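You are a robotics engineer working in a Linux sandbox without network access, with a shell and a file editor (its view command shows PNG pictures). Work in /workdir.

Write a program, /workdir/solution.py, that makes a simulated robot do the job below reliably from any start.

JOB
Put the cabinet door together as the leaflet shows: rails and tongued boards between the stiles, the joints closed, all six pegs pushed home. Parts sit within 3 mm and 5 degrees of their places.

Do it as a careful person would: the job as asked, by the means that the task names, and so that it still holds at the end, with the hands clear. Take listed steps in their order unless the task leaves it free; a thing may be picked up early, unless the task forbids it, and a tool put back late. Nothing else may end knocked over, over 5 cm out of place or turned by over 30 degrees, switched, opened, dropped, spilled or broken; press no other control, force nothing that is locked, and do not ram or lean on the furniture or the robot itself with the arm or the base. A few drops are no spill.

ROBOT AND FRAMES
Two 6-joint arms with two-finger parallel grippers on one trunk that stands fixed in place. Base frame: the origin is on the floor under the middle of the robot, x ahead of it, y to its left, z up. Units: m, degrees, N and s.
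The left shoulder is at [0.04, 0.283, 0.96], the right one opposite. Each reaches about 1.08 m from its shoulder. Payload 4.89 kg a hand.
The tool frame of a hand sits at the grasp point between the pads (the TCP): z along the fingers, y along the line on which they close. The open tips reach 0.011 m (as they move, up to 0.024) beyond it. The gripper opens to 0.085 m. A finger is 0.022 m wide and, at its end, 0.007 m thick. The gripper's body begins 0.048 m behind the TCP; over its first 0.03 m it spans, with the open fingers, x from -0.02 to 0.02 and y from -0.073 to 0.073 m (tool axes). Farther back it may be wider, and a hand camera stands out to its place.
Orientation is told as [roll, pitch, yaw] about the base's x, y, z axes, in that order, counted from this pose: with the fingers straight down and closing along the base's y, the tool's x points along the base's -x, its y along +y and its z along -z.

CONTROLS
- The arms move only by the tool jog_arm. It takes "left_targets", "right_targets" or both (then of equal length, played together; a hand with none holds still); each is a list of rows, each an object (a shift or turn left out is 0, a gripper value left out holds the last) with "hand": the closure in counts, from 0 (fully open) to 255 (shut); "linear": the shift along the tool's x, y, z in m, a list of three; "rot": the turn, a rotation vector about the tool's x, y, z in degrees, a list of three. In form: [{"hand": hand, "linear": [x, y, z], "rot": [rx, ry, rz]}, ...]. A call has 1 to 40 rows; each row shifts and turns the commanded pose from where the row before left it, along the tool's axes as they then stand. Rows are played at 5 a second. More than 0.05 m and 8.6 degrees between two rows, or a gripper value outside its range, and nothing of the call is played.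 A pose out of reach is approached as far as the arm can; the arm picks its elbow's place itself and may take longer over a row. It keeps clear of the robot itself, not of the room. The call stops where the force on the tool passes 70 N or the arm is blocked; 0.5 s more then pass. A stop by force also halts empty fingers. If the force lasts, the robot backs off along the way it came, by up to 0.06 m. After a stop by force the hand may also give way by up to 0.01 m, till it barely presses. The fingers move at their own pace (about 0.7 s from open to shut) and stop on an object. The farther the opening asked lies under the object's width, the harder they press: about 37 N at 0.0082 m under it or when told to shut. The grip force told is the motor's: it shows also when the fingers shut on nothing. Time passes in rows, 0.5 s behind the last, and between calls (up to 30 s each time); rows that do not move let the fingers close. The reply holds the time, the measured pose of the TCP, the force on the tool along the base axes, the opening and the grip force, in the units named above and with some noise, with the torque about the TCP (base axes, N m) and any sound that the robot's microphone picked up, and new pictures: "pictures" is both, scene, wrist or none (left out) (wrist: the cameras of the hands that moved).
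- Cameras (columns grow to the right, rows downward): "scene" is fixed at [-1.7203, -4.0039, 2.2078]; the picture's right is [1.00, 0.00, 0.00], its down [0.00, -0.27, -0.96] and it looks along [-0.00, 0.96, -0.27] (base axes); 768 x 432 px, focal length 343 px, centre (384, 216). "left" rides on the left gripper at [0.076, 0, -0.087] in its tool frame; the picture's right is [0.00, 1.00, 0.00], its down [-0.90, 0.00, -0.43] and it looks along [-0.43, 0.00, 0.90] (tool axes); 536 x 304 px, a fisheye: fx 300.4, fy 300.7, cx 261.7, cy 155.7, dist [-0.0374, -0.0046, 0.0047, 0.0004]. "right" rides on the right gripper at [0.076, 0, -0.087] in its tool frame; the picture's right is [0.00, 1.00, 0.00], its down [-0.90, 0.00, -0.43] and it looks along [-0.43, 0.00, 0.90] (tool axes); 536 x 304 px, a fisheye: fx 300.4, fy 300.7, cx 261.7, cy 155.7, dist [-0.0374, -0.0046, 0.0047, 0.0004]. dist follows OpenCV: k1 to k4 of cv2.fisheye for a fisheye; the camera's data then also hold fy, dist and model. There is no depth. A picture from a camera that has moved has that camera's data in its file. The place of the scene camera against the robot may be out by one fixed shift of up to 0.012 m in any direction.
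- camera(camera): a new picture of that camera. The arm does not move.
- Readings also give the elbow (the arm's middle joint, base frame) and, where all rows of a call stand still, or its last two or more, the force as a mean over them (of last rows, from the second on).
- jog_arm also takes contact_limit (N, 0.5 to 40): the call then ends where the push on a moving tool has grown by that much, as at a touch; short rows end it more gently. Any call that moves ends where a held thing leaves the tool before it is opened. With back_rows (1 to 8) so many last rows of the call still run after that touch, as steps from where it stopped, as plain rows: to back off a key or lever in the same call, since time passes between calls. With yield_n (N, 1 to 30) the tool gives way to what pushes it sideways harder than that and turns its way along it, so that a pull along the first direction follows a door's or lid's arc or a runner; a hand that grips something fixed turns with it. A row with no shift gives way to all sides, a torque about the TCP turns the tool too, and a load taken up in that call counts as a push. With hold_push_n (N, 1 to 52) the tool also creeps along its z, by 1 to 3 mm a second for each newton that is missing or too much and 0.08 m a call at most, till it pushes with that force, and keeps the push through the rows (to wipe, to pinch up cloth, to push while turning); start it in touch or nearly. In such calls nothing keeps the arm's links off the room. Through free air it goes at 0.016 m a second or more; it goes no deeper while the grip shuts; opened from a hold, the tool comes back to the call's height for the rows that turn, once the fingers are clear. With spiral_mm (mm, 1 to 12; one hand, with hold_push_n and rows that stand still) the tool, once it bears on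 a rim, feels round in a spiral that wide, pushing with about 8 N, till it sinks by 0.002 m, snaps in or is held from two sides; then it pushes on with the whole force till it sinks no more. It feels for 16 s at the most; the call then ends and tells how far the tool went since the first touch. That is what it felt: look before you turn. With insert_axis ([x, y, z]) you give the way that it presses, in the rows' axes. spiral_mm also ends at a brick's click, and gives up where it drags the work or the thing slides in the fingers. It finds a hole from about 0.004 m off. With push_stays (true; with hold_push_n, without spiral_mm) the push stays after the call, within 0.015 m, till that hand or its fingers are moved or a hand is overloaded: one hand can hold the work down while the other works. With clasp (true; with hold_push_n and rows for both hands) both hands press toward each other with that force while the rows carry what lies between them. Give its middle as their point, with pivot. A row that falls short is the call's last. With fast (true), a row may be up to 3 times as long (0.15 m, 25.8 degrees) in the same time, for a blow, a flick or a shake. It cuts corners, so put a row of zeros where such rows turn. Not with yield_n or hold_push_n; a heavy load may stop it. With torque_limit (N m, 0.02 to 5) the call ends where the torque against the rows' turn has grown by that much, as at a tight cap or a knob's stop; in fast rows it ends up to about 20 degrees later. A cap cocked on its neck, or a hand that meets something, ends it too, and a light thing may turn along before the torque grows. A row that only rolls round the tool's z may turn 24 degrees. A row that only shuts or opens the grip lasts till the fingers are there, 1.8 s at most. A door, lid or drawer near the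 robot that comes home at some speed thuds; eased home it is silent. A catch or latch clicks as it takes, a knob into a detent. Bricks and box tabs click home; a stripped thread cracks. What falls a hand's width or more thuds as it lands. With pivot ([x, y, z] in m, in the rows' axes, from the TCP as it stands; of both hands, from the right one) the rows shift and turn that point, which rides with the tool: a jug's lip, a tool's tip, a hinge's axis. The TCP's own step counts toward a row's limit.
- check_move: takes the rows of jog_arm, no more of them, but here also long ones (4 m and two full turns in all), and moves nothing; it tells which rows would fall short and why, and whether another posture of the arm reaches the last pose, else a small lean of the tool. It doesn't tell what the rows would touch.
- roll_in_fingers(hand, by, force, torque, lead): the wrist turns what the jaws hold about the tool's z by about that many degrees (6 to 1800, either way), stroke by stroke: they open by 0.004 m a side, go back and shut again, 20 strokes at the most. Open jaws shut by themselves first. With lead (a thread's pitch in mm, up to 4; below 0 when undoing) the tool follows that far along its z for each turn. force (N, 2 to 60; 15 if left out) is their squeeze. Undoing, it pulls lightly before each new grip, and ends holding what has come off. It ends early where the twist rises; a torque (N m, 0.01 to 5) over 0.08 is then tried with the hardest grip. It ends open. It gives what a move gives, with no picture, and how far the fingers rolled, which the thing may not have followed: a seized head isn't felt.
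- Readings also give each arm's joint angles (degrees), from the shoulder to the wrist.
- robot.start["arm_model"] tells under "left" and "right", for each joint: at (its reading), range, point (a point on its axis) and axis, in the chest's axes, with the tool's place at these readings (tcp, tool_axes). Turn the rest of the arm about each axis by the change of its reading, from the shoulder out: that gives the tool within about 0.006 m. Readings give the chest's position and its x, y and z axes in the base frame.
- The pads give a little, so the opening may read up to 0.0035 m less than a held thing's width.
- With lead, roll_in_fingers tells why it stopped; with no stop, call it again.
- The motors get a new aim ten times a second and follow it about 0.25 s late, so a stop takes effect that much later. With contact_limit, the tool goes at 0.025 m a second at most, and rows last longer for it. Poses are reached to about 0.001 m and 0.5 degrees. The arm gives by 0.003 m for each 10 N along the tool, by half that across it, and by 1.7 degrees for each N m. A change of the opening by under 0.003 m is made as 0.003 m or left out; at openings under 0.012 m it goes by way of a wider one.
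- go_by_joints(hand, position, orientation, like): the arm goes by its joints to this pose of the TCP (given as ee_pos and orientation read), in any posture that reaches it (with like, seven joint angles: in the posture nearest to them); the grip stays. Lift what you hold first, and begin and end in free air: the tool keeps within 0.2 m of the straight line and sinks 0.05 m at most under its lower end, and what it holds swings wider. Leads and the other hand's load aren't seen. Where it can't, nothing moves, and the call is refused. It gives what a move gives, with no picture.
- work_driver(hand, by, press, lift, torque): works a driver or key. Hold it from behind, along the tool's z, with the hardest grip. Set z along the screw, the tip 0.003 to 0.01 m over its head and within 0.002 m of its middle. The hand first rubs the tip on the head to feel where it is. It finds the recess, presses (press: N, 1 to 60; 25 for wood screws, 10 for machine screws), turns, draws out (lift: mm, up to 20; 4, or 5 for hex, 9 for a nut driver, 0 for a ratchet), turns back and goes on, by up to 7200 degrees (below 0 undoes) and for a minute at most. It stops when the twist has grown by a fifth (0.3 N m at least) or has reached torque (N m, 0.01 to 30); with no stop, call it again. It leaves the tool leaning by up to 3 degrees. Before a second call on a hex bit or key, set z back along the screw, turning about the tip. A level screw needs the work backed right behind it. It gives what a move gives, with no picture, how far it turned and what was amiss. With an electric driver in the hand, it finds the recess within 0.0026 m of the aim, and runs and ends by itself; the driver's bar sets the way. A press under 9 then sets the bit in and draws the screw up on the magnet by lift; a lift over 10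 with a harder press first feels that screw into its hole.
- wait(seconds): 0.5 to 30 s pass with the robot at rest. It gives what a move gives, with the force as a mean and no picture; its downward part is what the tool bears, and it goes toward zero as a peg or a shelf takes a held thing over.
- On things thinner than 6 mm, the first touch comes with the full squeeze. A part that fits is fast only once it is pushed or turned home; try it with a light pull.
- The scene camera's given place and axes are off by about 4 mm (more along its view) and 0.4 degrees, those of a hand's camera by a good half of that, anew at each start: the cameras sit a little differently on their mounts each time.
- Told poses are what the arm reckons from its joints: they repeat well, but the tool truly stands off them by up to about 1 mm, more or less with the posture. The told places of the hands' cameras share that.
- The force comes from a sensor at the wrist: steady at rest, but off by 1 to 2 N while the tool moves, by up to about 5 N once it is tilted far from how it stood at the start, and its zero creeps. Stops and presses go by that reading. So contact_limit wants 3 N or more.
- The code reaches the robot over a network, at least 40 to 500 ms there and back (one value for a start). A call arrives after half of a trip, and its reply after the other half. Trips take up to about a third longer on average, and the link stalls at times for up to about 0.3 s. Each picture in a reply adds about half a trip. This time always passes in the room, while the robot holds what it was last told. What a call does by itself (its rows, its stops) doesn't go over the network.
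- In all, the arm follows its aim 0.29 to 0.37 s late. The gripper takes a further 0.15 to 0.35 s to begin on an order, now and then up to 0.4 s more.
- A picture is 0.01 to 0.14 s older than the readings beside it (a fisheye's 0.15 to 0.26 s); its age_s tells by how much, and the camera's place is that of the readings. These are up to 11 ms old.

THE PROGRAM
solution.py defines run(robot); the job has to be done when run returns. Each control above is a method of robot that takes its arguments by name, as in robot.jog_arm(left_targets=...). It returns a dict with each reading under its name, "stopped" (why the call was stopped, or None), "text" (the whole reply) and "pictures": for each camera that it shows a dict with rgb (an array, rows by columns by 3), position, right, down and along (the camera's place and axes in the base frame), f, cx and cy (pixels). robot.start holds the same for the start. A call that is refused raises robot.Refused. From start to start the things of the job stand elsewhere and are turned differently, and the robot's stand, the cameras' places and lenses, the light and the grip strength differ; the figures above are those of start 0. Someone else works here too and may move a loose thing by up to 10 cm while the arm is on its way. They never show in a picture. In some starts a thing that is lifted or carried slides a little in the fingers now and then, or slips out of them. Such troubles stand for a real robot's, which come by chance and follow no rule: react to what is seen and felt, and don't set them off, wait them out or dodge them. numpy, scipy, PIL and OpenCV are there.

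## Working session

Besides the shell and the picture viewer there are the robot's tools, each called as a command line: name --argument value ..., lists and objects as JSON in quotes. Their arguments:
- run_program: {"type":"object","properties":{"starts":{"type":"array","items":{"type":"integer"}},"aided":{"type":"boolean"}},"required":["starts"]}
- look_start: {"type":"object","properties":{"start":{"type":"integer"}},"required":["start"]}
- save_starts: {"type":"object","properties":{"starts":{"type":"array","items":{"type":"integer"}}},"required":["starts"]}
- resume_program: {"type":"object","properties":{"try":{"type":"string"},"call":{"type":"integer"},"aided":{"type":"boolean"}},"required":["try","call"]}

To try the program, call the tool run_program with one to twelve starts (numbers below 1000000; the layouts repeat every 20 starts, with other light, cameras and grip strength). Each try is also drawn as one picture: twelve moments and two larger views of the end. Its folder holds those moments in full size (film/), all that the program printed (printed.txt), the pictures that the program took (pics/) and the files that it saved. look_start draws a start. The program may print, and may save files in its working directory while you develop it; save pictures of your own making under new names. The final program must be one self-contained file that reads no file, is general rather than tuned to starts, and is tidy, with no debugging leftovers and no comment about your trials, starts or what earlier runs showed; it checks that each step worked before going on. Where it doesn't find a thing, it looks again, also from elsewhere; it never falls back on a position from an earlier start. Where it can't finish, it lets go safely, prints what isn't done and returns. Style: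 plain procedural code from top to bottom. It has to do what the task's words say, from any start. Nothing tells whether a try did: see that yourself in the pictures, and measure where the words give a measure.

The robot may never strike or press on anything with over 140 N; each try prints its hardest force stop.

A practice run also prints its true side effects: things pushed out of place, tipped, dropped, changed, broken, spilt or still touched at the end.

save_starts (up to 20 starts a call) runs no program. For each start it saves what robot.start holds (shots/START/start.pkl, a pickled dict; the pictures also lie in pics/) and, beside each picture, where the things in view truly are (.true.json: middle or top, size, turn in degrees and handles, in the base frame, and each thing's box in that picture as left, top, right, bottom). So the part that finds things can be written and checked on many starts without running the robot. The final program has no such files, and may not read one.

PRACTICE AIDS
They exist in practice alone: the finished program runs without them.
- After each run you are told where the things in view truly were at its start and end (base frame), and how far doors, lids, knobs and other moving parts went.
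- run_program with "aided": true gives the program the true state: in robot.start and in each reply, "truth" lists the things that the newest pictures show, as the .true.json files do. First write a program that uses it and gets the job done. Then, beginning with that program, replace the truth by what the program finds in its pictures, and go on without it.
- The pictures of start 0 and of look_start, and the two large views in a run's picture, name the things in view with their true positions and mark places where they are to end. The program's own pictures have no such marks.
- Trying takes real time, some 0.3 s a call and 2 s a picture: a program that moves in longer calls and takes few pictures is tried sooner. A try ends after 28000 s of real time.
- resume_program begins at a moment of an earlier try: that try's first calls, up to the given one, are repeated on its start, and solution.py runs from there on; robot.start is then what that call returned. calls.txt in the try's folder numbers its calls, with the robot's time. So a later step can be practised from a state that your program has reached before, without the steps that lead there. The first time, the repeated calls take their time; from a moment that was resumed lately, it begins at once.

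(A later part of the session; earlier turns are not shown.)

```bash
cd /workdir && cat src/20_vision.py src/30_route.py
```

```text
# ---------------------------------------------------------------- pictures

WOOD_LIGHT = np.float32([0.35, 0.85, -0.2])


def make_view(picture, hand, frame, width):
    """A hand camera's picture with all that the fitting needs."""
    rgb = picture["rgb"].astype(np.float32)
    u, _, v = np.linalg.svd([picture["right"], picture["down"], picture["along"]])
    view = SimpleNamespace(hand=hand, rgb=rgb, light=cv2.GaussianBlur(np.maximum(rgb @ WOOD_LIGHT, 0), (0, 0), 0.6),
                           told_position=np.array(picture["position"]), told_axes=u @ v, dist=picture["dist"],
                           focal=np.array([picture["f"], picture["fy"]]), centre=np.array([picture["cx"], picture["cy"]]))
    correct_view(view)
    hidden = np.zeros(rgb.shape[:2], np.uint8)
    for box in finger_boxes(width):
        pixels = project(view, transform(frame, box_corners(box)))
        cv2.fillConvexPoly(hidden, cv2.convexHull(np.round(pixels).astype(np.int32)), 1)
    view.clear = 1 - cv2.dilate(hidden, np.ones((13, 13), np.uint8))
    view.clear[:2] = view.clear[-2:] = view.clear[:, :2] = view.clear[:, -2:] = 0
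    return view


def correct_view(view):
    """Applies the measured error of the camera's mount: a shift and a turn in its own axes."""
    mount = S.mount[view.hand]
    view.position = view.told_position + mount[:3] @ view.told_axes
    view.axes = Rotation.from_rotvec(mount[3:]).as_matrix().T @ view.told_axes


def project(view, points):
    local = (points - view.position) @ view.axes.T
    radius = np.hypot(local[..., 0], local[..., 1]) + 1e-12
    angle = np.minimum(np.arctan2(radius, local[..., 2]), 1.5)
    k, square = view.dist, angle ** 2
    bent = angle * (1 + square * (k[0] + square * (k[1] + square * (k[2] + square * k[3]))))
    return local[..., :2] * (bent / radius)[..., None] * view.focal + view.centre


def sample(image, pixels, order=1):
    return map_coordinates(image, [pixels[..., 1], pixels[..., 0]], order=order, mode="nearest")


def in_sight(view, points, parts=()):
    """Which points are in the picture and hidden neither by the fingers nor by these parts."""
    seen = sample(view.clear, project(view, points), 0) > 0
    for part in parts:
        start = to_local(part.pose, points)
        ray = to_local(part.pose, view.position) - start
        ray[np.abs(ray) < 1e-9] = 1e-9
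        for low, high in part.boxes:
            a, b = (np.array(low) - start) / ray, (np.array(high) - start) / ray
            enter, leave = np.minimum(a, b).max(-1), np.maximum(a, b).min(-1)
            seen &= (leave < np.maximum(enter, 0.004)) | (enter > 1)
    return seen


def visible_outline(view, part, others):
    """The points and normals of a part's outline at which a view should show an edge."""
    points, normals = to_world(part.pose, part.points), part.normals @ placement(part.pose)[1].T
    keep = in_sight(view, points) & (view.position[2] - S.bench > 0.35 * np.linalg.norm(points - view.position, axis=1))
    points, normals = points[keep], normals[keep]
    near = [p for p in others if p is not part and np.linalg.norm(p.pose[:2] - part.pose[:2]) < 0.4]
    keep = ~touches([] if propped(part) else near, points, normals)
    for out in (-0.003, 0, 0.003):
        keep &= in_sight(view, points + out * normals + 0.0003 * UP, near + [part])
    return points[keep], normals[keep]


def find_edges(view, points, normals, reach):
    """Looks for edges within reach of these outline points.

    Gives how far each edge is off (pixels), how that changes as the point moves,
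    and whether an edge was found at all.
    """
    pixels = project(view, points)
    slopes = np.stack([(project(view, points + 1e-5 * axis) - pixels) / 1e-5 for axis in np.eye(3)], -1)
    along = np.einsum("nij,nj->ni", slopes, np.cross(UP, normals))
    across = along[:, ::-1] * [1, -1] / np.linalg.norm(along, axis=1, keepdims=True)
    scale = np.einsum("ni,nij,nj->n", across, slopes, normals)
    across *= np.sign(scale)[:, None]
    limit = np.clip(np.abs(scale) * reach, 1.5, 14)
    steps = np.arange(-34, 35) * 0.5
    profiles = sample(view.light, pixels[:, None] + steps[:, None] * across[:, None])
    falls = -gaussian_filter1d(profiles, 1.2, axis=1, order=1) * 2
    peaks = (falls >= np.roll(falls, 1, 1)) & (falls > np.roll(falls, -1, 1)) & (np.abs(steps) <= limit[:, None])
    best = np.argmax(falls * peaks * (1 - 0.5 * (steps / limit[:, None]) ** 2), axis=1).clip(1, len(steps) - 2)
    rows = np.arange(len(points))
    before, peak, after = (falls[rows, best + i] for i in (-1, 0, 1))
    offsets = steps[best] + 0.25 * (before - after) / np.minimum(before - 2 * peak + after, -1e-6)
    found = peaks[rows, best] & (peak > 0.038 * profiles[rows, best] + 1)
    return offsets, np.einsum("ni,nij->nj", across, slopes), found


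def fit(views, parts, others=(), calibrate=False, reaches=(0.007, 0.004, 0.002, 0.002)):
    """Moves the parts' poses onto the edges in the pictures.

    With calibrate, the errors of the camera mounts are fitted as well.
    """
    columns = np.cumsum([0] + [len(part.pose) for part in parts] + [6, 6])
    stiffness = np.concatenate([[1e5, 1e5, 1e3, 1e5, 1e3, 1e2][:len(part.pose)] for part in parts] + [np.full(12, 1e6)])
    for reach in reaches:
        blocks = []
        for view, (i, part) in itertools.product(views, enumerate(parts)):
            points, normals = visible_outline(view, part, [*parts, *others])
            offsets, slopes, found = find_edges(view, points, normals, reach)
            points, offsets, slopes = points[found], offsets[found], slopes[found]
            origin, axes = placement(part.pose)
            rows, turning = np.zeros((len(points), columns[-1])), np.cross(points - origin, slopes)
            effects = [slopes[:, :2], turning[:, 2], slopes[:, 2], turning @ heading(part.pose[2] + np.pi / 2), turning @ axes[:, 0]]
            rows[:, columns[i]:columns[i + 1]] = np.column_stack(effects)[:, :len(part.pose)]
            if calibrate:
                k = columns[len(parts) + HANDS.index(view.hand)]
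                rows[:, k:k + 3] = -slopes @ view.axes.T
                rows[:, k + 3:k + 6] = -np.cross(points - view.position, slopes) @ view.axes.T
            blocks.append((rows, offsets))
        rows, offsets = (np.concatenate(block) for block in zip(*blocks))
        pull, step = np.zeros(columns[-1]), np.zeros(columns[-1])
        if calibrate:
            pull[-12:] = -np.concatenate([S.mount[hand] for hand in HANDS])
        for spread in np.geomspace(reach * 700, 0.4, 5):
            weighted = rows.T / (1 + ((offsets - rows @ step) / spread) ** 2)
            step = np.linalg.solve(weighted @ rows + np.diag(stiffness), weighted @ offsets + stiffness * pull)
        for i, part in enumerate(parts):
            part.pose = part.pose + step[columns[i]:columns[i + 1]]
        if calibrate:
            for hand, change in zip(HANDS, step[-12:].reshape(2, 6)):
                S.mount[hand] = S.mount[hand] + change
            for view in views:
                correct_view(view)


def match(views, part, others):
    """How well the pictures bear out a part's pose, along and across it (0 to 1), and how much of it they show."""
    hits, totals, most = np.zeros(2), np.zeros(2), 0
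    for view in views:
        points, normals = visible_outline(view, part, others)
        offsets, slopes, found = find_edges(view, points, normals, 0.002)
        near = np.abs(offsets) < np.maximum(1.0, 0.0014 * np.abs(np.sum(slopes * normals, 1)))
        way = np.abs(normals @ turn(part.pose[2]))[:, :2] > 0.7
        hits, totals, most = hits + way[found & near].sum(0), totals + way.sum(0), max(most, len(points))
    shares = [hit / total for hit, total in zip(hits, totals) if total >= 8]
    return min(shares, default=0.0), most / len(part.points) * (len(shares) == 2)


def shade(views, part, spots):
    """How bright spots on a part are against its top, or NaN where no view shows them."""
    points = to_world(part.pose, np.reshape(spots, (-1, 3)))
    top = to_world(part.pose, part.points - 0.004 * part.normals)
    shades = np.full(len(points), np.nan)
    for view in sorted(views, key=lambda v: -np.linalg.norm(v.position[:2] - part.pose[:2])):
        shown = top[in_sight(view, top)]
        if len(shown) > 20:
            light = sample(view.light, project(view, points)) / np.median(sample(view.light, project(view, shown)))
            shades = np.where(in_sight(view, points), light, shades)
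    return shades


def plane_grid(centre, half, step, height):
    ticks = np.arange(-half, half, step)
    return np.stack(np.broadcast_arrays(centre[0] + ticks[None], centre[1] + ticks[:, None], S.bench + height), -1)


def rectified(view, image, grid):
    """A picture laid onto a level grid, and how much each cell counts."""
    u, v = np.moveaxis(project(view, grid).astype(np.float32), -1, 0)
    clear = cv2.remap(view.clear, u, v, cv2.INTER_NEAREST)
    distance = np.linalg.norm(grid - view.position, axis=-1)
    weight = cv2.erode(clear, np.ones((5, 5), np.uint8)) * ((view.position[2] - grid[..., 2]) / distance ** 2) ** 4
    return cv2.remap(image, u, v, cv2.INTER_LINEAR, borderMode=cv2.BORDER_REPLICATE), weight.astype(np.float32)


def mosaic(views, grid):
    """The logarithm of the colours on a level grid, or NaN where no view shows it."""
    colours, total = np.zeros(grid.shape), np.zeros(grid.shape[:2])
    for view in views:
        image, weight = rectified(view, np.log(view.rgb + 10), grid)
        colours, total = colours + image * weight[..., None] ** 2, total + weight ** 2
    return colours / np.where(total > 0, total, np.nan)[..., None]


def likely_poses(views, part, centre, radius, count):
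    """The poses around a place at which the outline of a part best matches the pictures."""
    step, size = 0.0025, np.linalg.norm(part.points[:, :2], axis=1).max()
    grid = plane_grid(centre, radius + size, step, SIZE[part.kind][2] - 0.002)
    slopes, total = np.zeros((2, *grid.shape[:2]), np.float32), np.zeros(grid.shape[:2], np.float32)
    for view in views:
        image, weight = rectified(view, np.log(view.light + 10), grid)
        slope = np.array(np.gradient(cv2.GaussianBlur(image, (0, 0), 0.8))[::-1])
        slopes += weight * slope / np.sqrt((slope ** 2).sum(0) + 0.06 ** 2)
        total += weight
    slopes = [cv2.GaussianBlur(slope / (total + 1e-9), (0, 0), 0.7) for slope in slopes]
    half, lopsided = int(size / step) + 4, abs(part.points[:, 1].mean()) > 0.005
    score, best_yaw = np.full(total.shape, -1, np.float32), np.zeros(total.shape)
    for yaw in np.arange(0, np.pi * (1 + lopsided), 0.006 / size):
        cells = np.round(part.points @ turn(yaw).T / step).astype(int) + half
        likeness = 0
        for axis, slope in enumerate(slopes):
            kernel = np.zeros((2 * half + 1, 2 * half + 1), np.float32)
            np.add.at(kernel, (cells[:, 1], cells[:, 0]), -(part.normals @ turn(yaw).T)[:, axis] / len(cells))
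            likeness = likeness + cv2.filter2D(slope, -1, kernel, borderType=cv2.BORDER_CONSTANT)
        best_yaw[likeness > score] = yaw
        score = np.maximum(score, likeness)
    score[(np.linalg.norm(grid[..., :2] - centre[:2], axis=-1) > radius) | covered(known_parts(part), grid)] = -1
    poses = []
    while len(poses) < count and score.max() > 0.15:
        cell = np.unravel_index(score.argmax(), score.shape)
        poses.append(np.array([*grid[cell][:2], best_yaw[cell]]))
        score[np.linalg.norm(grid[..., :2] - grid[cell][:2], axis=-1) < 0.02] = -1
    return poses


# ---------------------------------------------------------------- ways through the air

HOVER = 0.075
MAP_CORNER, MAP_SHAPE, TALL = np.array([-0.6, -1.4]), (2200, 2800), 255


def map_cells(points):
    """The cells, a millimetre wide, of the maps of the room."""
    cells = np.clip((points[..., :2] - MAP_CORNER) * 1000, 0, np.array(MAP_SHAPE) - 1).astype(np.int32)
    return cells[..., 0], cells[..., 1]


def paint(room, points, value):
    x, y = map_cells(points)
    cv2.fillConvexPoly(room, cv2.convexHull(np.stack([y, x], -1)), value)


def grown(box, along, across):
    return tuple(np.add(corner, [sign * along, sign * across, 0]) for corner, sign in zip(box, (-1, 1)))


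def height_map(parts):
    """How high (mm) these parts, and the things that don't belong to the job, stand on the bench."""
    heights = S.obstacles.copy()
    solids = [to_world(part.pose, box_corners(grown(box, 0.001, 0.001))) for part in parts for box in part.boxes]
    for corners in sorted(solids, key=lambda solid: solid[:, 2].max()):
        paint(heights, corners, round((corners[:, 2].max() - S.bench) * 1000))
    return heights


def clearance(frames, points, heights):
    """How far the lowest of these points of the tool stays above the things on the bench."""
    world = transform(frames, points)
    return (world[..., 2] - S.bench - heights[map_cells(world)] / 1000).min(-1)


def route(hand, start, end, points, heights, gap=0.025):
    """Poses that lead up, across with a gap over all things, and down; None if there is no such way.

    Where the straight way is barred, the tool makes its turn nearer to its arm.
    """
    middle = (start[:3, 3] + end[:3, 3]) / 2
    inward = [S.hub - middle] + [(home(hand)[:3, 3] - middle) * share for share in (0.3, 0.6)]
    detours = [[make_frame(middle + way * [1, 1, 0], frame[:3, :3]) for frame in (start, end)] for way in inward]
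    for detour in [[]] + detours:
        corners = [start, *detour, end]
        across = np.array([start] + [f for a, b in zip(corners, corners[1:]) for f in line(hand, a, b, 0.015)])
        level = (across[:, 2, 3] - clearance(across, points, heights)).max() + gap
        corners = [start] + [shifted(frame, max(level - frame[2, 3], 0) * UP) for frame in corners] + [end]
        frames = []
        for a, b in zip(corners, corners[1:]):
            if not np.allclose(a, b):
                frames += line(hand, a, b) + [b]
        frames.append(end)
        if level < S.bench + 0.2 and slack(hand, np.array(frames)).min() > min(slack(hand, start), 0) - 0.004:
            return frames
    return None


def home(hand):
    """Where a hand waits, out of the other's way."""
    x, y, _ = ARM_BASE[hand] + turn(S.ahead) @ [0.42, -0.05 * SIDE[hand], 0]
    return tool_frame([x, y, S.bench + 0.26], S.ahead)


def travel(hand, target, width=OPEN, alone=True):
    """Takes an empty hand through the air. The other one goes home first, unless both work together and have room."""
    stand_back(hand)
    frames = route(hand, S.aim[hand], target, hand_points(OPEN), height_map(S.parts))
    if frames is None:
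        raise Trouble(f"there is no way for the {hand} hand")
    if alone or arm_gap(hand, frames, [S.aim[OTHER[hand]]]) < min(arm_gap(hand, [S.aim[hand]], [S.aim[OTHER[hand]]]), 0.003):
        park(OTHER[hand])
    if not move(hand, frames + [target], width):
        raise Trouble(f"the {hand} hand did not get through")
    refine_aim(hand)


def stand_back(hand):
    """If the hand stands at the door, it makes up for what it has given way, and then comes off."""
    if S.backing and S.backing.hand == hand:
        frame, clear, S.backing = S.backing.frame, shifted(S.backing.frame, S.backing.retreat), None
        move(hand, line(hand, S.aim[hand], frame, 0.003) + [frame, frame, clear, clear]
             + line(hand, clear, shifted(clear, HOVER * UP), 0.025))


def park(hand):
    if np.linalg.norm((S.aim[hand] - home(hand))[:3, 3]) > 0.03:
        stand_back(hand)
        frames = route(hand, S.aim[hand], home(hand), hand_points(OPEN), height_map(S.parts))
        if frames is None or not move(hand, frames, OPEN):
            raise Trouble(f"the {hand} hand did not get home")
        refine_aim(hand)
```

```bash
cd /workdir && cat src/40_find.py src/50_handle.py
```

```text
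# ---------------------------------------------------------------- finding the parts

CLEAR_SIGHT = np.array([-np.sin(15 * DEGREE), 0, np.cos(15 * DEGREE)])
GOOD_MATCH, FAIR_MATCH, POOR_MATCH = 0.6, 0.42, 0.2


def take_view(hand):
    picture = S.robot.camera(camera=hand)["pictures"][hand]
    return make_view(picture, hand, tool_pose(hand), opening(hand))


def viewpoint(point, height, hands=HANDS, swivel=0.0, least_lean=0):
    """The hand and the most upright pose from which a camera at this height has a clear sight of a point."""
    heights = height_map(S.parts)
    hands = sorted(hands, key=lambda hand: np.linalg.norm(point - ARM_BASE[hand]))
    for lean, hand in itertools.product(np.arange(least_lean, 45, 8) * DEGREE, hands):
        frame = leaning_frame(S.ahead + swivel, lean, bearing(point - ARM_BASE[hand]))
        ray = frame[:3, :3] @ CLEAR_SIGHT
        frame[:3, 3] = point + ray * height / ray[2] - frame[:3, :3] @ CAMERA
        if slack(hand, frame) > 0.01 and clearance(frame, hand_points(OPEN), heights) > 0.02:
            return hand, frame
    return None


def views_of(point, height, **how):
    """A view of a point on the bench as a list, which is empty where no arm gets there."""
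    found = viewpoint(point, height, **how)
    if not found:
        return []
    travel(*found)
    return [take_view(found[0])]


def plausible(views, part):
    """Whether the part could lie at its pose, and a stile has or lacks the knob there as it should."""
    if covered(known_parts(part), to_world(part.pose, part.points - 0.008 * part.normals)).mean() > 0.3:
        return False
    if not part.kind.endswith("stile"):
        return True
    shades = shade(views, part, [KNOB, (-KNOB[0], -KNOB[1], KNOB[2])])
    return shades[0] < 0.6 if part.kind == "knobbed stile" else np.all(shades > 0.6)


def search(views, centre, radius, least=GOOD_MATCH):
    """Looks for all lost parts in these views, the long ones first."""
    for kind in SIZE:
        lost = [part for part in parts_of(kind) if part.lost]
        if not lost:
            continue
        finds = []
        for pose, flip in itertools.product(likely_poses(views, lost[0], centre, radius, len(lost) + 4),
                                            (0, np.pi) if kind.endswith("stile") else (0,)):
            trial = Part(kind, pose + [0, 0, flip], lost[0].boxes, lost[0].points, lost[0].normals)
            fit(views, [trial], known_parts())
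            share, shown = match(views, trial, known_parts())
            if share > least and shown > 0.5:
                finds.append((share, trial))
        for _, trial in sorted(finds, key=lambda find: -find[0]):
            if lost and plausible(views, trial):
                part = min(lost, key=lambda p: np.linalg.norm(p.pose[:2] - trial.pose[:2]))
                part.pose, part.lost = trial.pose, False
                lost.remove(part)


def update(views, parts, focus=None):
    """Refits those of the parts that these views show well. Those that are not where they were count as lost."""
    for part in sorted((p for p in parts if not p.lost), key=lambda p: p is not focus):
        before, least = part.pose, 0.12 if part is focus else 0.35
        if any(len(visible_outline(view, part, known_parts())[0]) > least * len(part.points) for view in views):
            fit(views, [part], known_parts(part))
            share, shown = match(views, part, known_parts())
            if share < FAIR_MATCH:
                part.pose, part.lost = before, shown > 0.5 or part is focus
        elif part is focus:
            part.lost = True


def sweep(sides):
    """Views of the near and the far half of the bench, at these distances to the left of the kit's middle."""
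    views = []
    for i, side in enumerate(sides):
        for depth, lean in ((-0.13, -12), (0.14, 8))[::(-1) ** i]:
            views += views_of(S.middle + turn(S.ahead) @ [depth, side, 0], 0.4, least_lean=lean)
    return views


def find_lost():
    """Looks again for the lost parts: where they last lay, then from other sides, then all over the bench."""
    for swivel, height in ((0, 0.32), (50 * DEGREE, 0.28), (-50 * DEGREE, 0.36)):
        for part in S.parts:
            views = views_of(centre_of(part), height, swivel=swivel) if part.lost else []
            if views:
                update(views, S.parts)
                search(views, centre_of(part), 0.2)
    if any(part.lost for part in S.parts):
        views = sweep((0.3, 0.1, -0.1, -0.3))
        update(views, S.parts)
        search(views, S.middle, 0.65)
    for part in S.parts:
        if part.lost:
            raise Trouble(f"a {part.kind} is not to be found")


def find_edge(views):
    """The bench's near edge: the bearing of its inward normal, and its distance from the robot."""
    corners = np.concatenate([corners_of(part) for part in known_parts()])
    step, middle = 0.003, corners.mean(0)
    grid = plane_grid(middle, 0.6, step, 0)
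    colours, best = mosaic(views, grid), (0, S.ahead, (corners @ heading(S.ahead)).min())
    for ahead in S.ahead + np.arange(-25, 25, 0.5) * DEGREE:
        inward, along = heading(ahead), heading(ahead + np.pi / 2)
        depths = (corners @ inward).min() + np.arange(-0.18, 0.006, step)
        points = depths[:, None, None] * inward + (middle @ along + np.arange(-0.35, 0.35, 0.01))[:, None] * along
        rows = np.stack([sample(colours[..., c], (points - grid[0, 0])[..., :2] / step) for c in range(3)], -1)
        contrast = np.median(np.nan_to_num(np.linalg.norm(rows[2:] - rows[:-2], axis=-1)), axis=1)
        best = max(best, (contrast.max(), ahead, depths[contrast.argmax() + 1]))
    return best[1:]


def map_bench(views):
    """Notes where parts may be laid down, and where the leaflet and other strange things stand."""
    S.ahead, S.edge = find_edge(views)
    origin, step = [0, 0, S.ahead], 0.005
    S.hub = to_world(origin, [S.edge + 0.03, to_local(origin, S.middle)[1], 0])
    corners = to_local(origin, np.concatenate([corners_of(part) for part in known_parts()]))
    (_, right, _), (far, left, _) = corners.min(0), corners.max(0)
    grid = plane_grid(S.middle, 0.75, step, 0)
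    depth, side, _ = np.moveaxis(to_local(origin, grid), -1, 0)
    light = np.nan_to_num(mosaic(views, grid)[..., 1:].mean(-1))
    bare = (depth > S.edge + 0.04) & (cv2.dilate(covered(known_parts(), grid).astype(np.uint8), np.ones((11, 11))) == 0)
    usual = np.median(light[bare & (depth < far) & (side > right) & (side < left)])
    for _ in range(13):
        if abs(np.median(light[(depth > S.edge + 0.02) & (depth < far) & (np.abs(side - right + 0.015) < step)]) - usual) < 0.4:
            right -= 0.01
    S.off_bench = np.ones(MAP_SHAPE, np.uint8)
    paint(S.off_bench, to_world(origin, box_corners(((S.edge - 0.005, right, 0), (far + 0.04, left + 0.02, 0)))), 0)
    bright = cv2.morphologyEx((bare & (light > usual + 0.45)).astype(np.uint8), cv2.MORPH_CLOSE, np.ones((9, 9)))
    bright = cv2.morphologyEx(bright, cv2.MORPH_OPEN, np.ones((5, 5)))
    count, labels = cv2.connectedComponents(cv2.dilate(bright, np.ones((9, 9))))
    for label in range(1, count):
        paint(S.obstacles, grid[labels * bright == label], TALL)
    S.obstacles = cv2.dilate(S.obstacles, np.ones((11, 11)))


def feel_bench():
    """Measures the bench's height by touching a free spot with the shut fingers."""
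    hand = min(HANDS, key=lambda h: np.linalg.norm(S.middle - ARM_BASE[h]))
    spots = plane_grid(S.middle, 0.2, 0.02, 0).reshape(-1, 3)
    for spot in sorted(spots, key=lambda point: np.linalg.norm(point - S.hub - 0.1 * heading(S.ahead))):
        frame = tool_frame(spot + finger_reach(SHUT) * UP, S.ahead)
        on_bench = not S.off_bench[map_cells(spot + box_corners(post(0, 0, 0.03, 0)))].any()
        if on_bench and slack(hand, frame) > 0.03 and not covered(S.parts, spot + box_points(post(0, 0, 0.035, 0), 0.01)).any():
            travel(hand, shifted(frame, 0.07 * UP), SHUT)
            if touch_down(hand, frame):
                height = S.aim[hand][2, 3] - finger_reach(SHUT)
                S.bench = height if abs(height - S.bench) < 0.008 else S.bench
            go(hand, shifted(frame, 0.07 * UP))
            return


def look_here(hand, part):
    """Refits a part, and what else is in sight, from where the hand stands."""
    view = take_view(hand)
    update([view], S.parts, part)
    if part.lost:
        raise Trouble(f"the {part.kind} is not where it was")
    return view


def survey():
    """Finds the parts and the bench, and measures how the cameras sit on the hands."""
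    views = sweep([0.0])
    search(views, S.middle, 0.45, least=0.1)
    stiles = [centre_of(part) for part in known_parts() if part.kind.endswith("stile")]
    if stiles:
        S.ahead, _ = find_edge(views)
        S.middle = to_world([0, 0, S.ahead], [0.82, np.mean(stiles, 0) @ heading(S.ahead + np.pi / 2), 0])
    views += sweep([0.26]) + sweep([-0.12, -0.32])
    search(views, S.middle, 0.65, least=0.1)
    if not known_parts():
        raise Trouble("no part of the door is in sight")
    fit(views, known_parts(), calibrate=True, reaches=(0.007, 0.005, 0.004, 0.003, 0.002))
    for part in known_parts():
        part.lost = part.kind.endswith("stile") or match(views, part, known_parts())[0] < GOOD_MATCH
    search(views, S.middle, 0.65)
    find_lost()
    map_bench(views)
    for hand in HANDS[::-1]:
        for swivel, height in ((85, 0.21), (0, 0.19), (-85, 0.21)):
            views += views_of(centre_of(parts_of("knobbed stile")[0]), height, hands=[hand], swivel=swivel * DEGREE)
    feel_bench()
    fit(views, S.parts, calibrate=True, reaches=(0.004, 0.003, 0.002, 0.002))


# ---------------------------------------------------------------- moving loose parts

TIP_GAP = 0.0035
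CARRY_GRIPS = {"rail": (0, -0.02, 0.02, -0.04, 0.04), "board": (0, -0.02, 0.02, -0.04, 0.04),
               "plain stile": (0, -0.018, 0.018, -0.035, 0.035), "knobbed stile": (0.005, -0.015, 0.025, -0.03)}


def footprint(kind, along=0.0, across=0.0):
    length, width, _ = SIZE[kind]
    return grown(((-length / 2, -width / 2, 0), (length / 2, width / 2, 0)), along, across)


def elbow_room(kind, pose):
    """Points all over the place that a part and the fingers at it take up."""
    return to_world(pose, box_points(footprint(kind, 0.012, 0.026), 0.008))


def reaches(hand, frames):
    """Whether the hand gets to these poses, and to the places above them from which it comes."""
    return (slack(hand, frames) > 0) & (slack(hand, shifted(frames, HOVER * UP)) > 0)


@functools.lru_cache
def grasps_of(kind, offsets):
    """Poses of the tool, in a part's frame, that take it across its width, and how awkward each is."""
    frames, costs, width = [], [], SIZE[kind][1]
    for offset, lean, yaw in itertools.product(offsets, np.array([0, 8, -8, 16, -16, 24, -24, 32, -32]) * DEGREE, (0, np.pi)):
        frame = tool_frame(np.zeros(3), yaw, lean)
        tip_height = TIP_GAP + FINGER_HALF * abs(np.sin(lean))
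        frame[:3, 3] = [offset, 0, 0.013] + frame[:3, 2] * ((0.013 - tip_height) / np.cos(lean) - finger_reach(width))
        frames.append(frame)
        costs.append(abs(offset - offsets[0]) / 0.025 + abs(lean) / (10 * DEGREE))
    alone, frames = new_part(kind, (0, 0, 0)), np.array(frames)
    free = clearance(part_frame(alone.pose) @ frames, hand_points(width + 0.014), height_map([alone])) > 0.002
    return frames[free], np.array(costs)[free]


def openings_at(hand, kind, pose, grasps, heights):
    """For each grasp, the opening with which the hand gets at a part in this pose, or 0."""
    frames = part_frame(pose) @ grasps
    fits, widths = reaches(hand, frames), np.zeros(len(frames))
    fits[fits] = clearance(shifted(frames[fits], HOVER * UP), hand_points(OPEN), heights) > 0
    for width in SIZE[kind][1] + np.array([0.009, 0.015, 0.024]):
        fits[fits] = clearance(frames[fits], hand_points(width), heights) > 0.002
        widths[fits] = width
    return widths


def best_grasp(part, start, goals, heights, hands=HANDS, offsets=None, known=None):
    """The handiest grasp that serves both at the start and at one of the goals, or None.

    known holds the openings at poses that have been tried before.
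    """
    grasps, costs = grasps_of(part.kind, offsets or CARRY_GRIPS[part.kind])
    best, known = None, {} if known is None else known
    for hand, goal in itertools.product(hands, goals):
        for pose in (start, goal):
            if (hand, *pose) not in known:
                known[(hand, *pose)] = openings_at(hand, part.kind, pose, grasps, heights)
            if not known[(hand, *pose)].any():
                break
        else:
            total = costs.copy()
            for pose in (start, goal):
                frames, widths = part_frame(pose) @ grasps, known[(hand, *pose)]
                total += np.where(widths > 0, 50 * (SIZE[part.kind][1] + 0.024 - widths), np.inf)
                total += 0.3 * np.abs(posture(hand, frames)[3]) - 30 * np.minimum(slack(hand, frames), 0.03)
            i = total.argmin()
            if total[i] < (best.cost if best else np.inf):
                best = SimpleNamespace(hand=hand, grasp=grasps[i], goal=np.array(goal), cost=total[i], action=carry,
                                       widths=(known[(hand, *start)][i], known[(hand, *goal)][i]))
    return best


def best_drag(part, goal, heights):
    """A way to draw a part along the bench with a finger tip on its top, or None."""
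    if abs(wrap(goal[2] - part.pose[2])) > 1e-6:
        return None
    shift = np.array([*(goal[:2] - part.pose[:2]), 0])
    steps = np.linspace(0, 1, int(np.linalg.norm(shift) / 0.015) + 2)[:, None] * shift
    swept = to_world(part.pose, box_points(footprint(part.kind), 0.012)) + steps[1:, None]
    if heights[map_cells(swept)].any():
        return None
    top, own = to_world(part.pose, [0, 0, SIZE[part.kind][2]]), height_map([part])
    for lean, hand, swivel in itertools.product(np.array([0, 15, 25, 35, 42, 48]) * DEGREE, HANDS, (0, np.pi / 2, -np.pi / 2)):
        toward = bearing(top - ARM_BASE[hand])
        frame = leaning_frame(toward + swivel, lean, toward)
        points = transform(frame, hand_points(SHUT))
        frame[:3, 3] = top - points[points[:, 2] < points[:, 2].min() + 0.001].mean(0)
        frames = shifted(np.repeat([frame], len(steps), 0), steps)
        if (reaches(hand, frames).all() and clearance(frame, hand_points(SHUT), own) > -0.002
                and clearance(frames, hand_points(SHUT), heights).min() > 0.004):
            return SimpleNamespace(hand=hand, frame=shifted(frame, -top), goal=np.array(goal), action=drag)
    return None


def hover_over(part, hand, frame, alone=True):
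    """Brings the hand over the pose at which it is to meet a part, and checks that the part still lies there."""
    before = part.pose
    travel(hand, shifted(frame, HOVER * UP), alone=alone)
    view = look_here(hand, part)
    moved = relative(before, part.pose)
    if np.hypot(*moved[:2]) > 0.008 or abs(moved[2]) > 4 * DEGREE:
        raise Trouble(f"the {part.kind} has moved")
    return view


def close_in(hand, frame, width):
    """Lowers the fingers to a pose beside a part; backs off if they land on something."""
    set_fingers(hand, width)
    if not go(hand, frame, 0.005, contact_limit=7):
        go(hand, shifted(frame, HOVER * UP))
        raise Trouble("the fingers landed on something")


def let_go(hand, width):
    set_fingers(hand, width)
    S.held[hand] = None
    go(hand, shifted(S.aim[hand], HOVER * UP), 0.02)


def grip(part, plan, alone=True):
    """Takes hold of a part where it lies. Gives the tool's pose in the part's frame, as the camera sees it."""
    hand, width = plan.hand, SIZE[part.kind][1]
    hover_over(part, hand, part_frame(part.pose) @ plan.grasp, alone)
    close_in(hand, part_frame(part.pose) @ plan.grasp, plan.widths[0])
    set_fingers(hand, SHUT)
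    views = [take_view(hand)]
    fit(views, [part], known_parts(part), reaches=(0.003, 0.002))
    if not -0.004 < opening(hand) - width < 0.002 or match(views, part, known_parts())[0] < POOR_MATCH:
        part.lost = True
        let_go(hand, plan.widths[0])
        raise Trouble(f"the {part.kind} is not in the fingers as it should be")
    S.held[hand] = part
    pose = tool_pose(hand)
    pose[2, 3] = S.aim[hand][2, 3]
    return np.linalg.inv(part_frame(part.pose)) @ pose


def carry(part, plan):
    """Lifts a part and lays it down at the plan's goal."""
    hand, width = plan.hand, SIZE[part.kind][1]
    grasp = grip(part, plan)
    target = part_frame(plan.goal) @ grasp
    load = np.concatenate([box_points(grown(box, 0.005, 0.005), 0.011) for box in part.boxes])
    points = np.concatenate([hand_points(width), transform(np.linalg.inv(grasp), load)])
    frames = route(hand, S.aim[hand], shifted(target, 0.025 * UP), points, height_map(parts_but(part)))
    if frames is None:
        let_go(hand, plan.widths[0])
        raise Trouble(f"no way to carry the {part.kind}")
    if not move(hand, frames) or opening(hand) < width - 0.004:
        part.pose, part.lost = pose_in_hand(hand, grasp), True
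        if "left the tool" in S.reading["text"] or opening(hand) < width - 0.004:
            S.held[hand] = None
        raise Trouble(f"the {part.kind} slipped on the way")
    go(hand, target, 0.003, contact_limit=9)
    part.pose = plan.goal
    if S.aim[hand][2, 3] - target[2, 3] > 0.008:
        raise Trouble(f"the {part.kind} landed on something")
    let_go(hand, plan.widths[1])
    set_fingers(hand, OPEN)
    look_here(hand, part)


def pose_in_hand(hand, grasp):
    frame = tool_pose(hand) @ np.linalg.inv(grasp)
    return np.array([*frame[:2, 3], bearing(frame[:3, 0])])


def drag(part, plan):
    """Draws a part along the bench with a finger tip on its top."""
    hand, lift = plan.hand, SIZE[part.kind][2] * UP
    hover_over(part, hand, shifted(plan.frame, centre_of(part) + lift))
    set_fingers(hand, SHUT)
    if not touch_down(hand, shifted(plan.frame, centre_of(part) + lift)):
        part.lost = True
        raise Trouble(f"the finger missed the {part.kind}")
    pressed = shifted(S.aim[hand], -0.002 * UP)
    drawn = shifted(pressed, [*(plan.goal[:2] - part.pose[:2]), 0])
    move(hand, [pressed] + line(hand, pressed, drawn, 0.008))
    part.pose = plan.goal
    go(hand, shifted(S.aim[hand], HOVER * UP), 0.02)
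    set_fingers(hand, OPEN)
    look_here(hand, part)


def spots_for(part, barred, goal_yaw):
    """Poses at which a part would lie on the bench, with a margin to the barred cells of the map."""
    depths, sides = np.meshgrid(np.arange(-0.3, 0.3, 0.01), np.arange(-0.6, 0.6, 0.025))
    grid = S.middle + np.stack([depths, sides, 0 * sides], -1).reshape(-1, 3) @ turn(S.ahead).T
    barred = (barred > 0) | (S.off_bench > 0)
    grid, outline, spots = grid[~barred[map_cells(grid)]], box_points(footprint(part.kind, 0.012, 0.016), 0.02), []
    for yaw in (part.pose[2], *(goal_yaw + np.arange(12) * np.pi / 6)):
        free = ~barred[map_cells(grid[:, None] + outline @ turn(yaw).T)].any(1)
        spots += [(x, y, yaw) for x, y, _ in grid[free]]
    return np.reshape(spots, (-1, 3))


def remoteness(spots):
    """How far these spots lie beyond the easy reach of the nearer arm."""
    distance = np.min([np.linalg.norm(spots[..., :2] - ARM_BASE[hand][:2], axis=-1) for hand in HANDS], axis=0)
    return np.maximum(distance - 0.86, 0)


def staging_move(part, goals, heights, known):
    """A move to a spot from which the part can be carried to a goal, or else to one within easier reach."""
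    spots = spots_for(part, heights, goals[0][2])
    away = np.linalg.norm(spots[:, :2] - part.pose[:2], axis=1)
    costs = away + 0.5 * np.linalg.norm(spots[:, :2] - goals[0][:2], axis=1) + 3 * remoteness(spots)
    if not best_grasp(part, part.pose, [part.pose], heights, known=known):
        costs[spots[:, 2] != part.pose[2]] = np.inf
    spots = [spots[i] for i in np.argsort(costs)[:1500] if costs[i] < np.inf and away[i] > 0.015]
    for direct, spot in itertools.product((True, False), spots):
        if best_grasp(part, spot, goals if direct else [spot], heights, known=known):
            plan = best_grasp(part, part.pose, [spot], heights, known=known) or best_drag(part, spot, heights)
            if plan:
                return plan
    return None


def set_aside(part, place):
    """Moves a loose part off a place, to where it stays out of the way for longest."""
    heights, goal_yaw = height_map(parts_but(part)), S.site[2] + (np.pi if part.kind.endswith("stile") else np.pi / 2)
    barred, needed = heights.copy(), np.zeros(MAP_SHAPE, np.uint8)
    paint(barred, place, TALL)
    for urgency, (kind, seat) in enumerate([step for step in S.steps if step[0] != "knobbed stile"][::-1]):
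        for out in (0, FEEDS[kind].start):
            paint(needed, elbow_room(kind, compose(S.site, np.add(seat, (0, out, 0)))), 8 + urgency)
    spots, outline, known = spots_for(part, barred, goal_yaw), box_points(footprint(part.kind, 0.005, 0.005), 0.025), {}
    costs = np.array([0.06 * needed[map_cells(to_world(spot, outline))].max() for spot in spots])
    costs += 0.5 * np.linalg.norm(spots[:, :2] - part.pose[:2], axis=1) + 2 * remoteness(spots)
    costs += 0.03 * np.abs(wrap(spots[:, 2] - goal_yaw))
    for spot in spots[np.argsort(costs)]:
        plan = best_grasp(part, part.pose, [spot], heights, known=known) or best_drag(part, spot, heights)
        if plan:
            return plan.action(part, plan)
    raise Trouble(f"no room to set the {part.kind} aside")


def bring(part, goals):
    """Lays a part down at one of these poses, which all take up the same place, after clearing that place."""
    place = elbow_room(part.kind, goals[0])
    for other in parts_but(part, S.door, *parts_of("peg block")):
        if covered([other], place).any():
            set_aside(other, place)
    for _ in range(4):
        heights, known = height_map(parts_but(part)), {}
        plan = best_grasp(part, part.pose, goals, heights, known=known)
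        if plan:
            return carry(part, plan)
        plan = staging_move(part, goals, heights, known)
        if not plan:
            break
        plan.action(part, plan)
    raise Trouble(f"no way to bring the {part.kind} to its place")
```

```bash
cd /workdir && cat src/60_fit.py
```

```text
# ---------------------------------------------------------------- joining the parts

# Where the parts belong, in the frame of the plain stile.
SEATS = {
    "rail": [(x, 0.082, np.pi / 2) for x in JOINTS],
    "board": [(x, 0.082, np.pi / 2) for x in (0.100, 0.048, -0.100, -0.048)],
    "knobbed stile": [(0, 0.164, np.pi)],
}
# start: how far out from its seat a part is laid down. gate: how far out it is when it catches on a corner.
# end: how far out the fingers let go of it. grips: where they hold it. face, top: how far from its middle and
# how high the face is that is then pressed. width, force: the opening and the push for that.
# sag: how far the hand bears down for each newton, against riding up. play: how far aside the other hand may stand.
FEEDS = {
    "rail": SimpleNamespace(start=0.040, gate=0.027, end=0.0, grips=(0.04, -0.04, 0.025, -0.025),
                            face=0.090, top=TENON_TOP, width=0.013, force=52, sag=0.00011, play=0.03),
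    "board": SimpleNamespace(start=0.144, gate=0.120, end=0.070, grips=(0.04, -0.04),
                             face=0.068, top=TENON_TIP, width=0.020, force=38, sag=0.00011, play=0.09),
    "knobbed stile": SimpleNamespace(start=0.040, gate=0.027, end=0.012, grips=(-0.036, 0.036, -0.05),
                                     face=0.022, top=0.022, width=0.016, force=52, sag=0.00019, play=0.03),
}
BACKING_WIDTH, SPREAD_WIDTH = 0.07, 0.034
GIVE = 0.0007  # m for each newton, of both arms together


def choose_site():
    """Picks the plain stile's place along the bench's near edge: clear of the peg block and handy for both arms."""
    yard = Part("yard", np.zeros(3), [((-0.199, -0.05, 0), (0.199, 0.23, 0))], None, None)
    outlines = [(part, to_world(part.pose, part.points)) for part in S.parts if not part.kind.endswith("stile")]
    best = np.inf, None
    for side in np.arange(-0.25, 0.25, 0.005):
        yard.pose = compose([*S.hub[:2], S.ahead - np.pi / 2], (side, 0.005, 0))
        cost = max(np.linalg.norm(centre_of(yard) - ARM_BASE[hand]) for hand in HANDS)
        cost += sum(1 if part.kind == "peg block" else 0.02 for part, points in outlines if covered([yard], points).any())
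        best = min(best, (cost, tuple(yard.pose)))
    S.site = np.array(best[1])
    S.hub = to_world(S.site, [0, 0.06, 0])


def lay_stile():
    off = relative(S.site, S.door.pose)
    if np.hypot(*off[:2]) > 0.006 or abs(off[2]) > 2 * DEGREE:
        bring(S.door, [S.site])


def outward():
    """The direction from the plain stile toward the knobbed one."""
    return heading(S.door.pose[2] + np.pi / 2)


def seat_poses(kind, seat, side=0.0, out=0.0):
    """The poses of a part that stands so far off its seat; rails and boards fit either way round."""
    flips = (0,) if kind.endswith("stile") else (0, np.pi)
    return [compose(S.door.pose, np.add(seat, (side, out, flip))) for flip in flips]


def seat_pose(part, seat, side=0.0, out=0.0):
    return min(seat_poses(part.kind, seat, side, out), key=lambda pose: abs(wrap(pose[2] - part.pose[2])))


def seat_error(part, seat):
    """How far a part stands from its seat: along the stile, out from it, and in its turn."""
    error = relative(S.door.pose, part.pose) - seat
    error[2] = wrap(error[2], 2 * np.pi if part.kind.endswith("stile") else np.pi)
    return error


def in_line(part, seat):
    """Whether a part lies on the way along which it slides into its seat."""
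    side, out, turned = seat_error(part, seat)
    return abs(side) < 0.008 and -0.005 < out < FEEDS[part.kind].start + 0.007 and abs(turned) < 5 * DEGREE


def pressing_hand(x):
    """The hand that works on the far side of the door at this place along the stile."""
    return min(HANDS, key=lambda hand: np.linalg.norm(to_world(S.door.pose, [x, 0.2, 0]) - ARM_BASE[hand]))


def most_upright(hand, frames):
    """The first of these poses that the hand reaches with ease, or else the one that it reaches best."""
    return max(frames, key=lambda f: min(slack(hand, f), slack(hand, shifted(f, HOVER * UP)), 0.01))


def finger_pose(x, face, lean, width, top=None):
    """The tool's pose at which its finger tips just touch the back of the plain stile,
    or, from the far side, a face of this height."""
    frame = tool_frame(np.zeros(3), np.pi / 2, lean)
    height = TIP_GAP + FINGER_HALF * np.sin(lean)
    if top is None:
        y = face - FINGER_HALF * np.cos(lean)
    else:
        y = face + FINGER_HALF / np.cos(lean) + (top - height) * np.tan(lean)
    frame[:3, 3] = [x, y, height] - frame[:3, 2] * finger_reach(width)
    return part_frame(S.door.pose) @ frame


def backing_pose(hand, x, offset, play, busy):
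    """Where a hand can stand at the plain stile, at most play away from x, while the other works at the busy poses.

    The offset counts from the stile's back. If the hand stands well already, it stays.
    """
    busy, options = [*busy, *shifted(busy, HOVER * UP)], []
    for shift, lean in itertools.product(np.arange(0, play + 0.001, 0.015) * SIDE[hand], (27, 34, 20, 12, 41)):
        frame = shifted(finger_pose(np.clip(x - shift, -0.132, 0.132), -0.022, lean * DEGREE, BACKING_WIDTH), offset)
        frames = np.array([frame, shifted(frame, HOVER * UP - 0.008 * outward())])
        room = min(arm_gap(hand, frames, busy), slack(hand, frames).min(), 0.012)
        stays = bool(S.backing) and np.abs(frame - S.backing.frame).max() < 0.007 and room > 0.002
        options.append((stays, room, frame))
    return max(options, key=lambda option: option[:2])[::2]


def take_positions(hand, busy, width, x, play, lead=-0.001, on_top=False):
    """Brings one hand over the first of the poses at which it is to work, and the other one to the plain stile.

    That one stands behind the stile and pushes it forward by lead, or else holds it down from above.
    """
    offset, retreat = (0.04 * outward() + 0.011 * UP, 0.015 * UP) if on_top else (lead * outward(), -(0.009 + lead) * outward())
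    backer = OTHER[hand]
    stays, frame = backing_pose(backer, x, offset, play, busy)
    if not stays:
        stand_back(backer)
    travel(hand, shifted(busy[0], HOVER * UP), width, alone=False)
    if not S.backing:
        travel(backer, shifted(frame, retreat + HOVER * UP), BACKING_WIDTH, alone=False)
        close_in(backer, shifted(frame, retreat), BACKING_WIDTH)
    S.backing = SimpleNamespace(hand=backer, frame=frame, retreat=retreat)
    go(backer, frame, 0.004)


def relocate(views, part, poses):
    """Fits a part from where it should be, then from other poses, and keeps the one that the views bear out best."""
    trials, before = [], part.pose
    for part.pose in poses:
        fit(views, [part], known_parts(part))
        share = match(views, part, known_parts())[0]
        if share > (GOOD_MATCH if trials else FAIR_MATCH):
            trials.append((share, tuple(part.pose)))
        trials.append((0, tuple(before)))
        if share > 0.75:
            break
    share, pose = max(trials)
    part.pose, part.lost = np.array(pose), share == 0


def relocate_door(views):
    relocate(views, S.door, [compose(S.door.pose, (x, y, 0)) for x in (0, -0.007, 0.007) for y in (0, -0.007, 0.007)])
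    if S.door.lost:
        raise Trouble("the door is not where it was")


def inspect(part, seat):
    """Looks at a part and the door together, so that they are measured against each other."""
    out, offset = seat_error(part, seat)[1], relative(S.door.pose, part.pose)
    views = views_of(to_world(S.door.pose, [seat[0], 0.07 + out / 2, 0]), 0.24, hands=[pressing_hand(seat[0])])
    relocate_door(views)
    shifts = sorted(np.arange(0, FEEDS[part.kind].start + 0.01, 0.007) - out, key=abs)
    relocate(views, part, [compose(S.door.pose, offset + [0, shift, 0]) for shift in shifts])
    if part.lost:
        raise Trouble(f"the {part.kind} is not where it was")
    update(views, parts_but(part, S.door))


def widen_gap(hand, seat):
    """Spreads the fingers between an outer board and the middle rail, at both ends, so that the inner board finds room."""
    frames = [finger_pose(seat[0] + 0.0005 * np.sign(seat[0]), 0.115, lean * DEGREE, SPREAD_WIDTH, 0.01) for lean in (0, 8, 16, 24)]
    far = most_upright(hand, shifted(frames, 0.004 * UP))
    near = shifted(far, -0.07 * outward())
    travel(hand, shifted(near, HOVER * UP), 0.014)
    close_in(hand, near, 0.014)
    for width, onward in ((SPREAD_WIDTH - 0.002, far), (SPREAD_WIDTH, shifted(far, HOVER * UP))):
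        set_fingers(hand, width)
        set_fingers(hand, 0.02)
        go(hand, onward, 0.012)


def slide(hand, part, seat, grasp, offsets, **options):
    """Slides the held part through these offsets (side, out) from its seat, and tells the push that it then meets."""
    frames, before = [S.aim[hand]], tool_force(hand)
    for offset in offsets:
        corner = part_frame(seat_pose(part, seat, *offset)) @ grasp
        frames += [frames[-1]] + line(hand, frames[-1], corner, 0.004)
    arrived = move(hand, frames[2:], **options)
    part.pose = pose_in_hand(hand, grasp)
    return (tool_force(hand) - before) @ outward() if arrived else np.inf


def thread_board(hand, part, seat, grasp):
    """Leads a board past the corners of its neighbours, and tells whether that worked.

    The outer board of a bay passes with room to spare and is then laid against its rail. The inner one feels for its gap.
    """
    way, outer = FEEDS["board"], np.sign(seat[0]) / 1000
    if abs(seat[0]) > 0.07:
        path = [(-3 * outer, way.start), (-3 * outer, way.gate - 0.006), (1.5 * outer, way.gate - 0.008), (outer, way.end)]
        return slide(hand, part, seat, grasp, path, contact_limit=15) < 10
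    for side in outer * np.array([0, 0.9, -0.9, 1.8, -1.8]):
        slide(hand, part, seat, grasp, [(side, way.gate + 0.012)], contact_limit=10)
        if slide(hand, part, seat, grasp, [(side, way.gate - 0.01)]) < 4.5:
            return slide(hand, part, seat, grasp, [(side, way.end)], contact_limit=15) < 10
    return False


def take_for_sliding(part, seat, out, on_top=False):
    """Grips a part that is to slide until it stands so far out from its seat, with the other hand at the door."""
    hand, way, goal = pressing_hand(seat[0]), FEEDS[part.kind], seat_pose(part, seat, 0, out)
    grips = tuple(g for g in way.grips if g * heading(goal[2]) @ outward() > -0.01)
    plan = best_grasp(part, part.pose, [goal], height_map(parts_but(part, S.door)), [hand], grips)
    if not plan:
        raise Trouble(f"no grasp to slide the {part.kind}")
    busy = [part_frame(pose) @ plan.grasp for pose in (part.pose, goal)]
    take_positions(hand, busy, OPEN, to_local(S.door.pose, busy[1][:3, 3])[0], way.play, on_top=on_top)
    door, plan.widths = S.door.pose, np.minimum(plan.widths, SIZE[part.kind][1] + 0.015)
    grasp = grip(part, plan, alone=False)
    S.door.pose = door
    return hand, grasp


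def feed(part, seat, side):
    """Slides a part that lies in front of its seat toward it, and tells whether it is ready to be pressed home."""
    way, ready = FEEDS[part.kind], True
    hand, grasp = take_for_sliding(part, seat, way.end)
    if part.kind == "board":
        ready = thread_board(hand, part, seat, grasp)
    else:
        slide(hand, part, seat, shifted(grasp, -0.0008 * UP), [(side, way.start - 0.002), (side, way.end)], contact_limit=25)
    side, out, _ = seat_error(part, seat)
    caught = not ready and out > way.gate - 0.014
    if caught:
        slide(hand, part, seat, grasp, [(side, way.start)], contact_limit=15)
    let_go(hand, SIZE[part.kind][1] + 0.007)
    if caught and abs(seat[0]) < 0.07:
        widen_gap(hand, seat)
    return ready


def draw_back(part, seat):
    """Pulls a part that has caught on its way in back to where it started."""
    start = FEEDS[part.kind].start
    hand, grasp = take_for_sliding(part, seat, start, on_top=True)
    slide(hand, part, seat, grasp, [(seat_error(part, seat)[0], start + 0.005), (0, start)])
    let_go(hand, SIZE[part.kind][1] + 0.007)


def press(part, seat, x, out, force):
    """Pushes a part that stands at most so far out toward its seat, against the other hand, until the push has this force.

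    The other hand first makes up for what the door has given way so far. A firm push also sets the part square.
    """
    hand, way = pressing_hand(x), FEEDS[part.kind]
    lead = np.clip(0.002 - relative(S.site, compose(S.door.pose, (x, 0, 0)))[1], 0, 0.004)
    face = seat[1] + way.face + out + lead + 0.007
    start = most_upright(hand, [finger_pose(x, face, lean * DEGREE, way.width, way.top) for lean in (0, 8, 16, 24, 30)])
    take_positions(hand, [start, shifted(start, -(out + 0.007) * outward())], way.width, x, way.play, lead)
    close_in(hand, start, way.width)
    idle, push, depth, arrived = tool_force(hand), 0, 0, True
    while arrived and push < force - 4 and depth < out + 0.015 + GIVE * force:
        depth += min(GIVE * (force - push), 0.022)
        sag = way.sag * min(push + 12, force)
        arrived = go(hand, shifted(start, -depth * outward() - sag * UP), 0.0045)
        push = max((tool_force(hand) - idle) @ outward(), 0)
    free = shifted(S.aim[hand], (0.007 + GIVE * push) * outward())
    free[2, 3] = start[2, 3]
    move(hand, line(hand, S.aim[hand], free, 0.006) + [free] + line(hand, free, shifted(free, HOVER * UP), 0.025))
    part.pose = seat_pose(part, seat)


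def square_rails():
    """Presses again on any rail whose free tenon has been pushed aside."""
    for _ in range(5):
        views = views_of(to_world(S.door.pose, [0, 0.075, 0]), 0.24)
        relocate_door(views)
        stile = new_part("plain stile", S.door.pose)
        rails = [new_part("rail", compose(S.door.pose, seat)) for seat in SEATS["rail"]]
        fit(views, [stile], rails, reaches=(0.003, 0.002, 0.002))
        fit(views, rails, [stile], reaches=(0.005, 0.004, 0.003, 0.002))
        errors = [relative(stile.pose, rail.pose) - seat for rail, seat in zip(rails, SEATS["rail"])]
        offsets = [side - TENON_HOLE * turned for side, _, turned in errors]
        worst = np.abs(offsets).argmax()
        if abs(offsets[worst]) < 0.0012:
            return
        press(rails[worst], SEATS["rail"][worst], JOINTS[worst] + offsets[worst], 0.001, 56)


def join(part, seat):
    """From now on the part counts as a piece of the door."""
    door = S.door
    part.pose = compose(door.pose, seat)
    points, normals = to_local(door.pose, to_world(part.pose, part.points)), part.normals @ turn(seat[2]).T
    own, new = (~touches([other], to_world(body.pose, body.points), body.normals @ turn(body.pose[2]).T)
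                for body, other in ((door, part), (part, door)))
    if part.kind.endswith("stile"):
        new[-16 * len(JOINTS):] = True
    door.points = np.concatenate([door.points[own], points[new]])
    door.normals = np.concatenate([door.normals[own], normals[new]])
    for box in part.boxes:
        corners = to_local(door.pose, to_world(part.pose, box_corners(box)))
        door.boxes.append((corners.min(0), corners.max(0)))
    S.parts.remove(part)


def fit_part(kind, seat):
    """Brings the nearest part of a kind into a seat, and sees that it is home and square.

    The knobbed stile has three joints, and if a push on its middle is not enough, it is walked in end by end.
    """
    way, sides, force, at_end = FEEDS[kind], itertools.cycle((0, 0.0012, -0.0012)), 48, False
    front = to_world(S.door.pose, [seat[0], seat[1] + way.start / 2, 0])
    part = min(parts_of(kind), key=lambda p: np.linalg.norm(centre_of(p) - front))
    for _ in range(20):
        if in_line(part, seat):
            inspect(part, seat)
        _, out, turned = seat_error(part, seat)
        joints = np.array(JOINTS[::2] if kind == "knobbed stile" else seat[:1])
        gaps = out + (joints - seat[0]) * turned
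        if not in_line(part, seat):
            bring(part, seat_poses(kind, seat, -0.003 * np.sign(seat[0]) * (abs(seat[0]) == 0.1), way.start))
        elif out > way.start - 0.007:
            if feed(part, seat, next(sides)):
                press(part, seat, seat[0], 0.003 + (way.end if kind == "board" else way.gate), way.force)
        elif gaps.max() > way.gate - 0.002:
            draw_back(part, seat)
        elif gaps.max() > 0.0008 or kind == "rail" and abs(turned) > 0.5 * DEGREE:
            at_end = kind == "knobbed stile" and (gaps.max() > 0.003 or not at_end)
            force = min(force + 2, 60)
            press(part, seat, 0.88 * joints[gaps.argmax()] if at_end else seat[0], max(gaps.max(), 0), force)
        else:
            return join(part, seat)
    raise Trouble(f"the {kind} does not go home")
```

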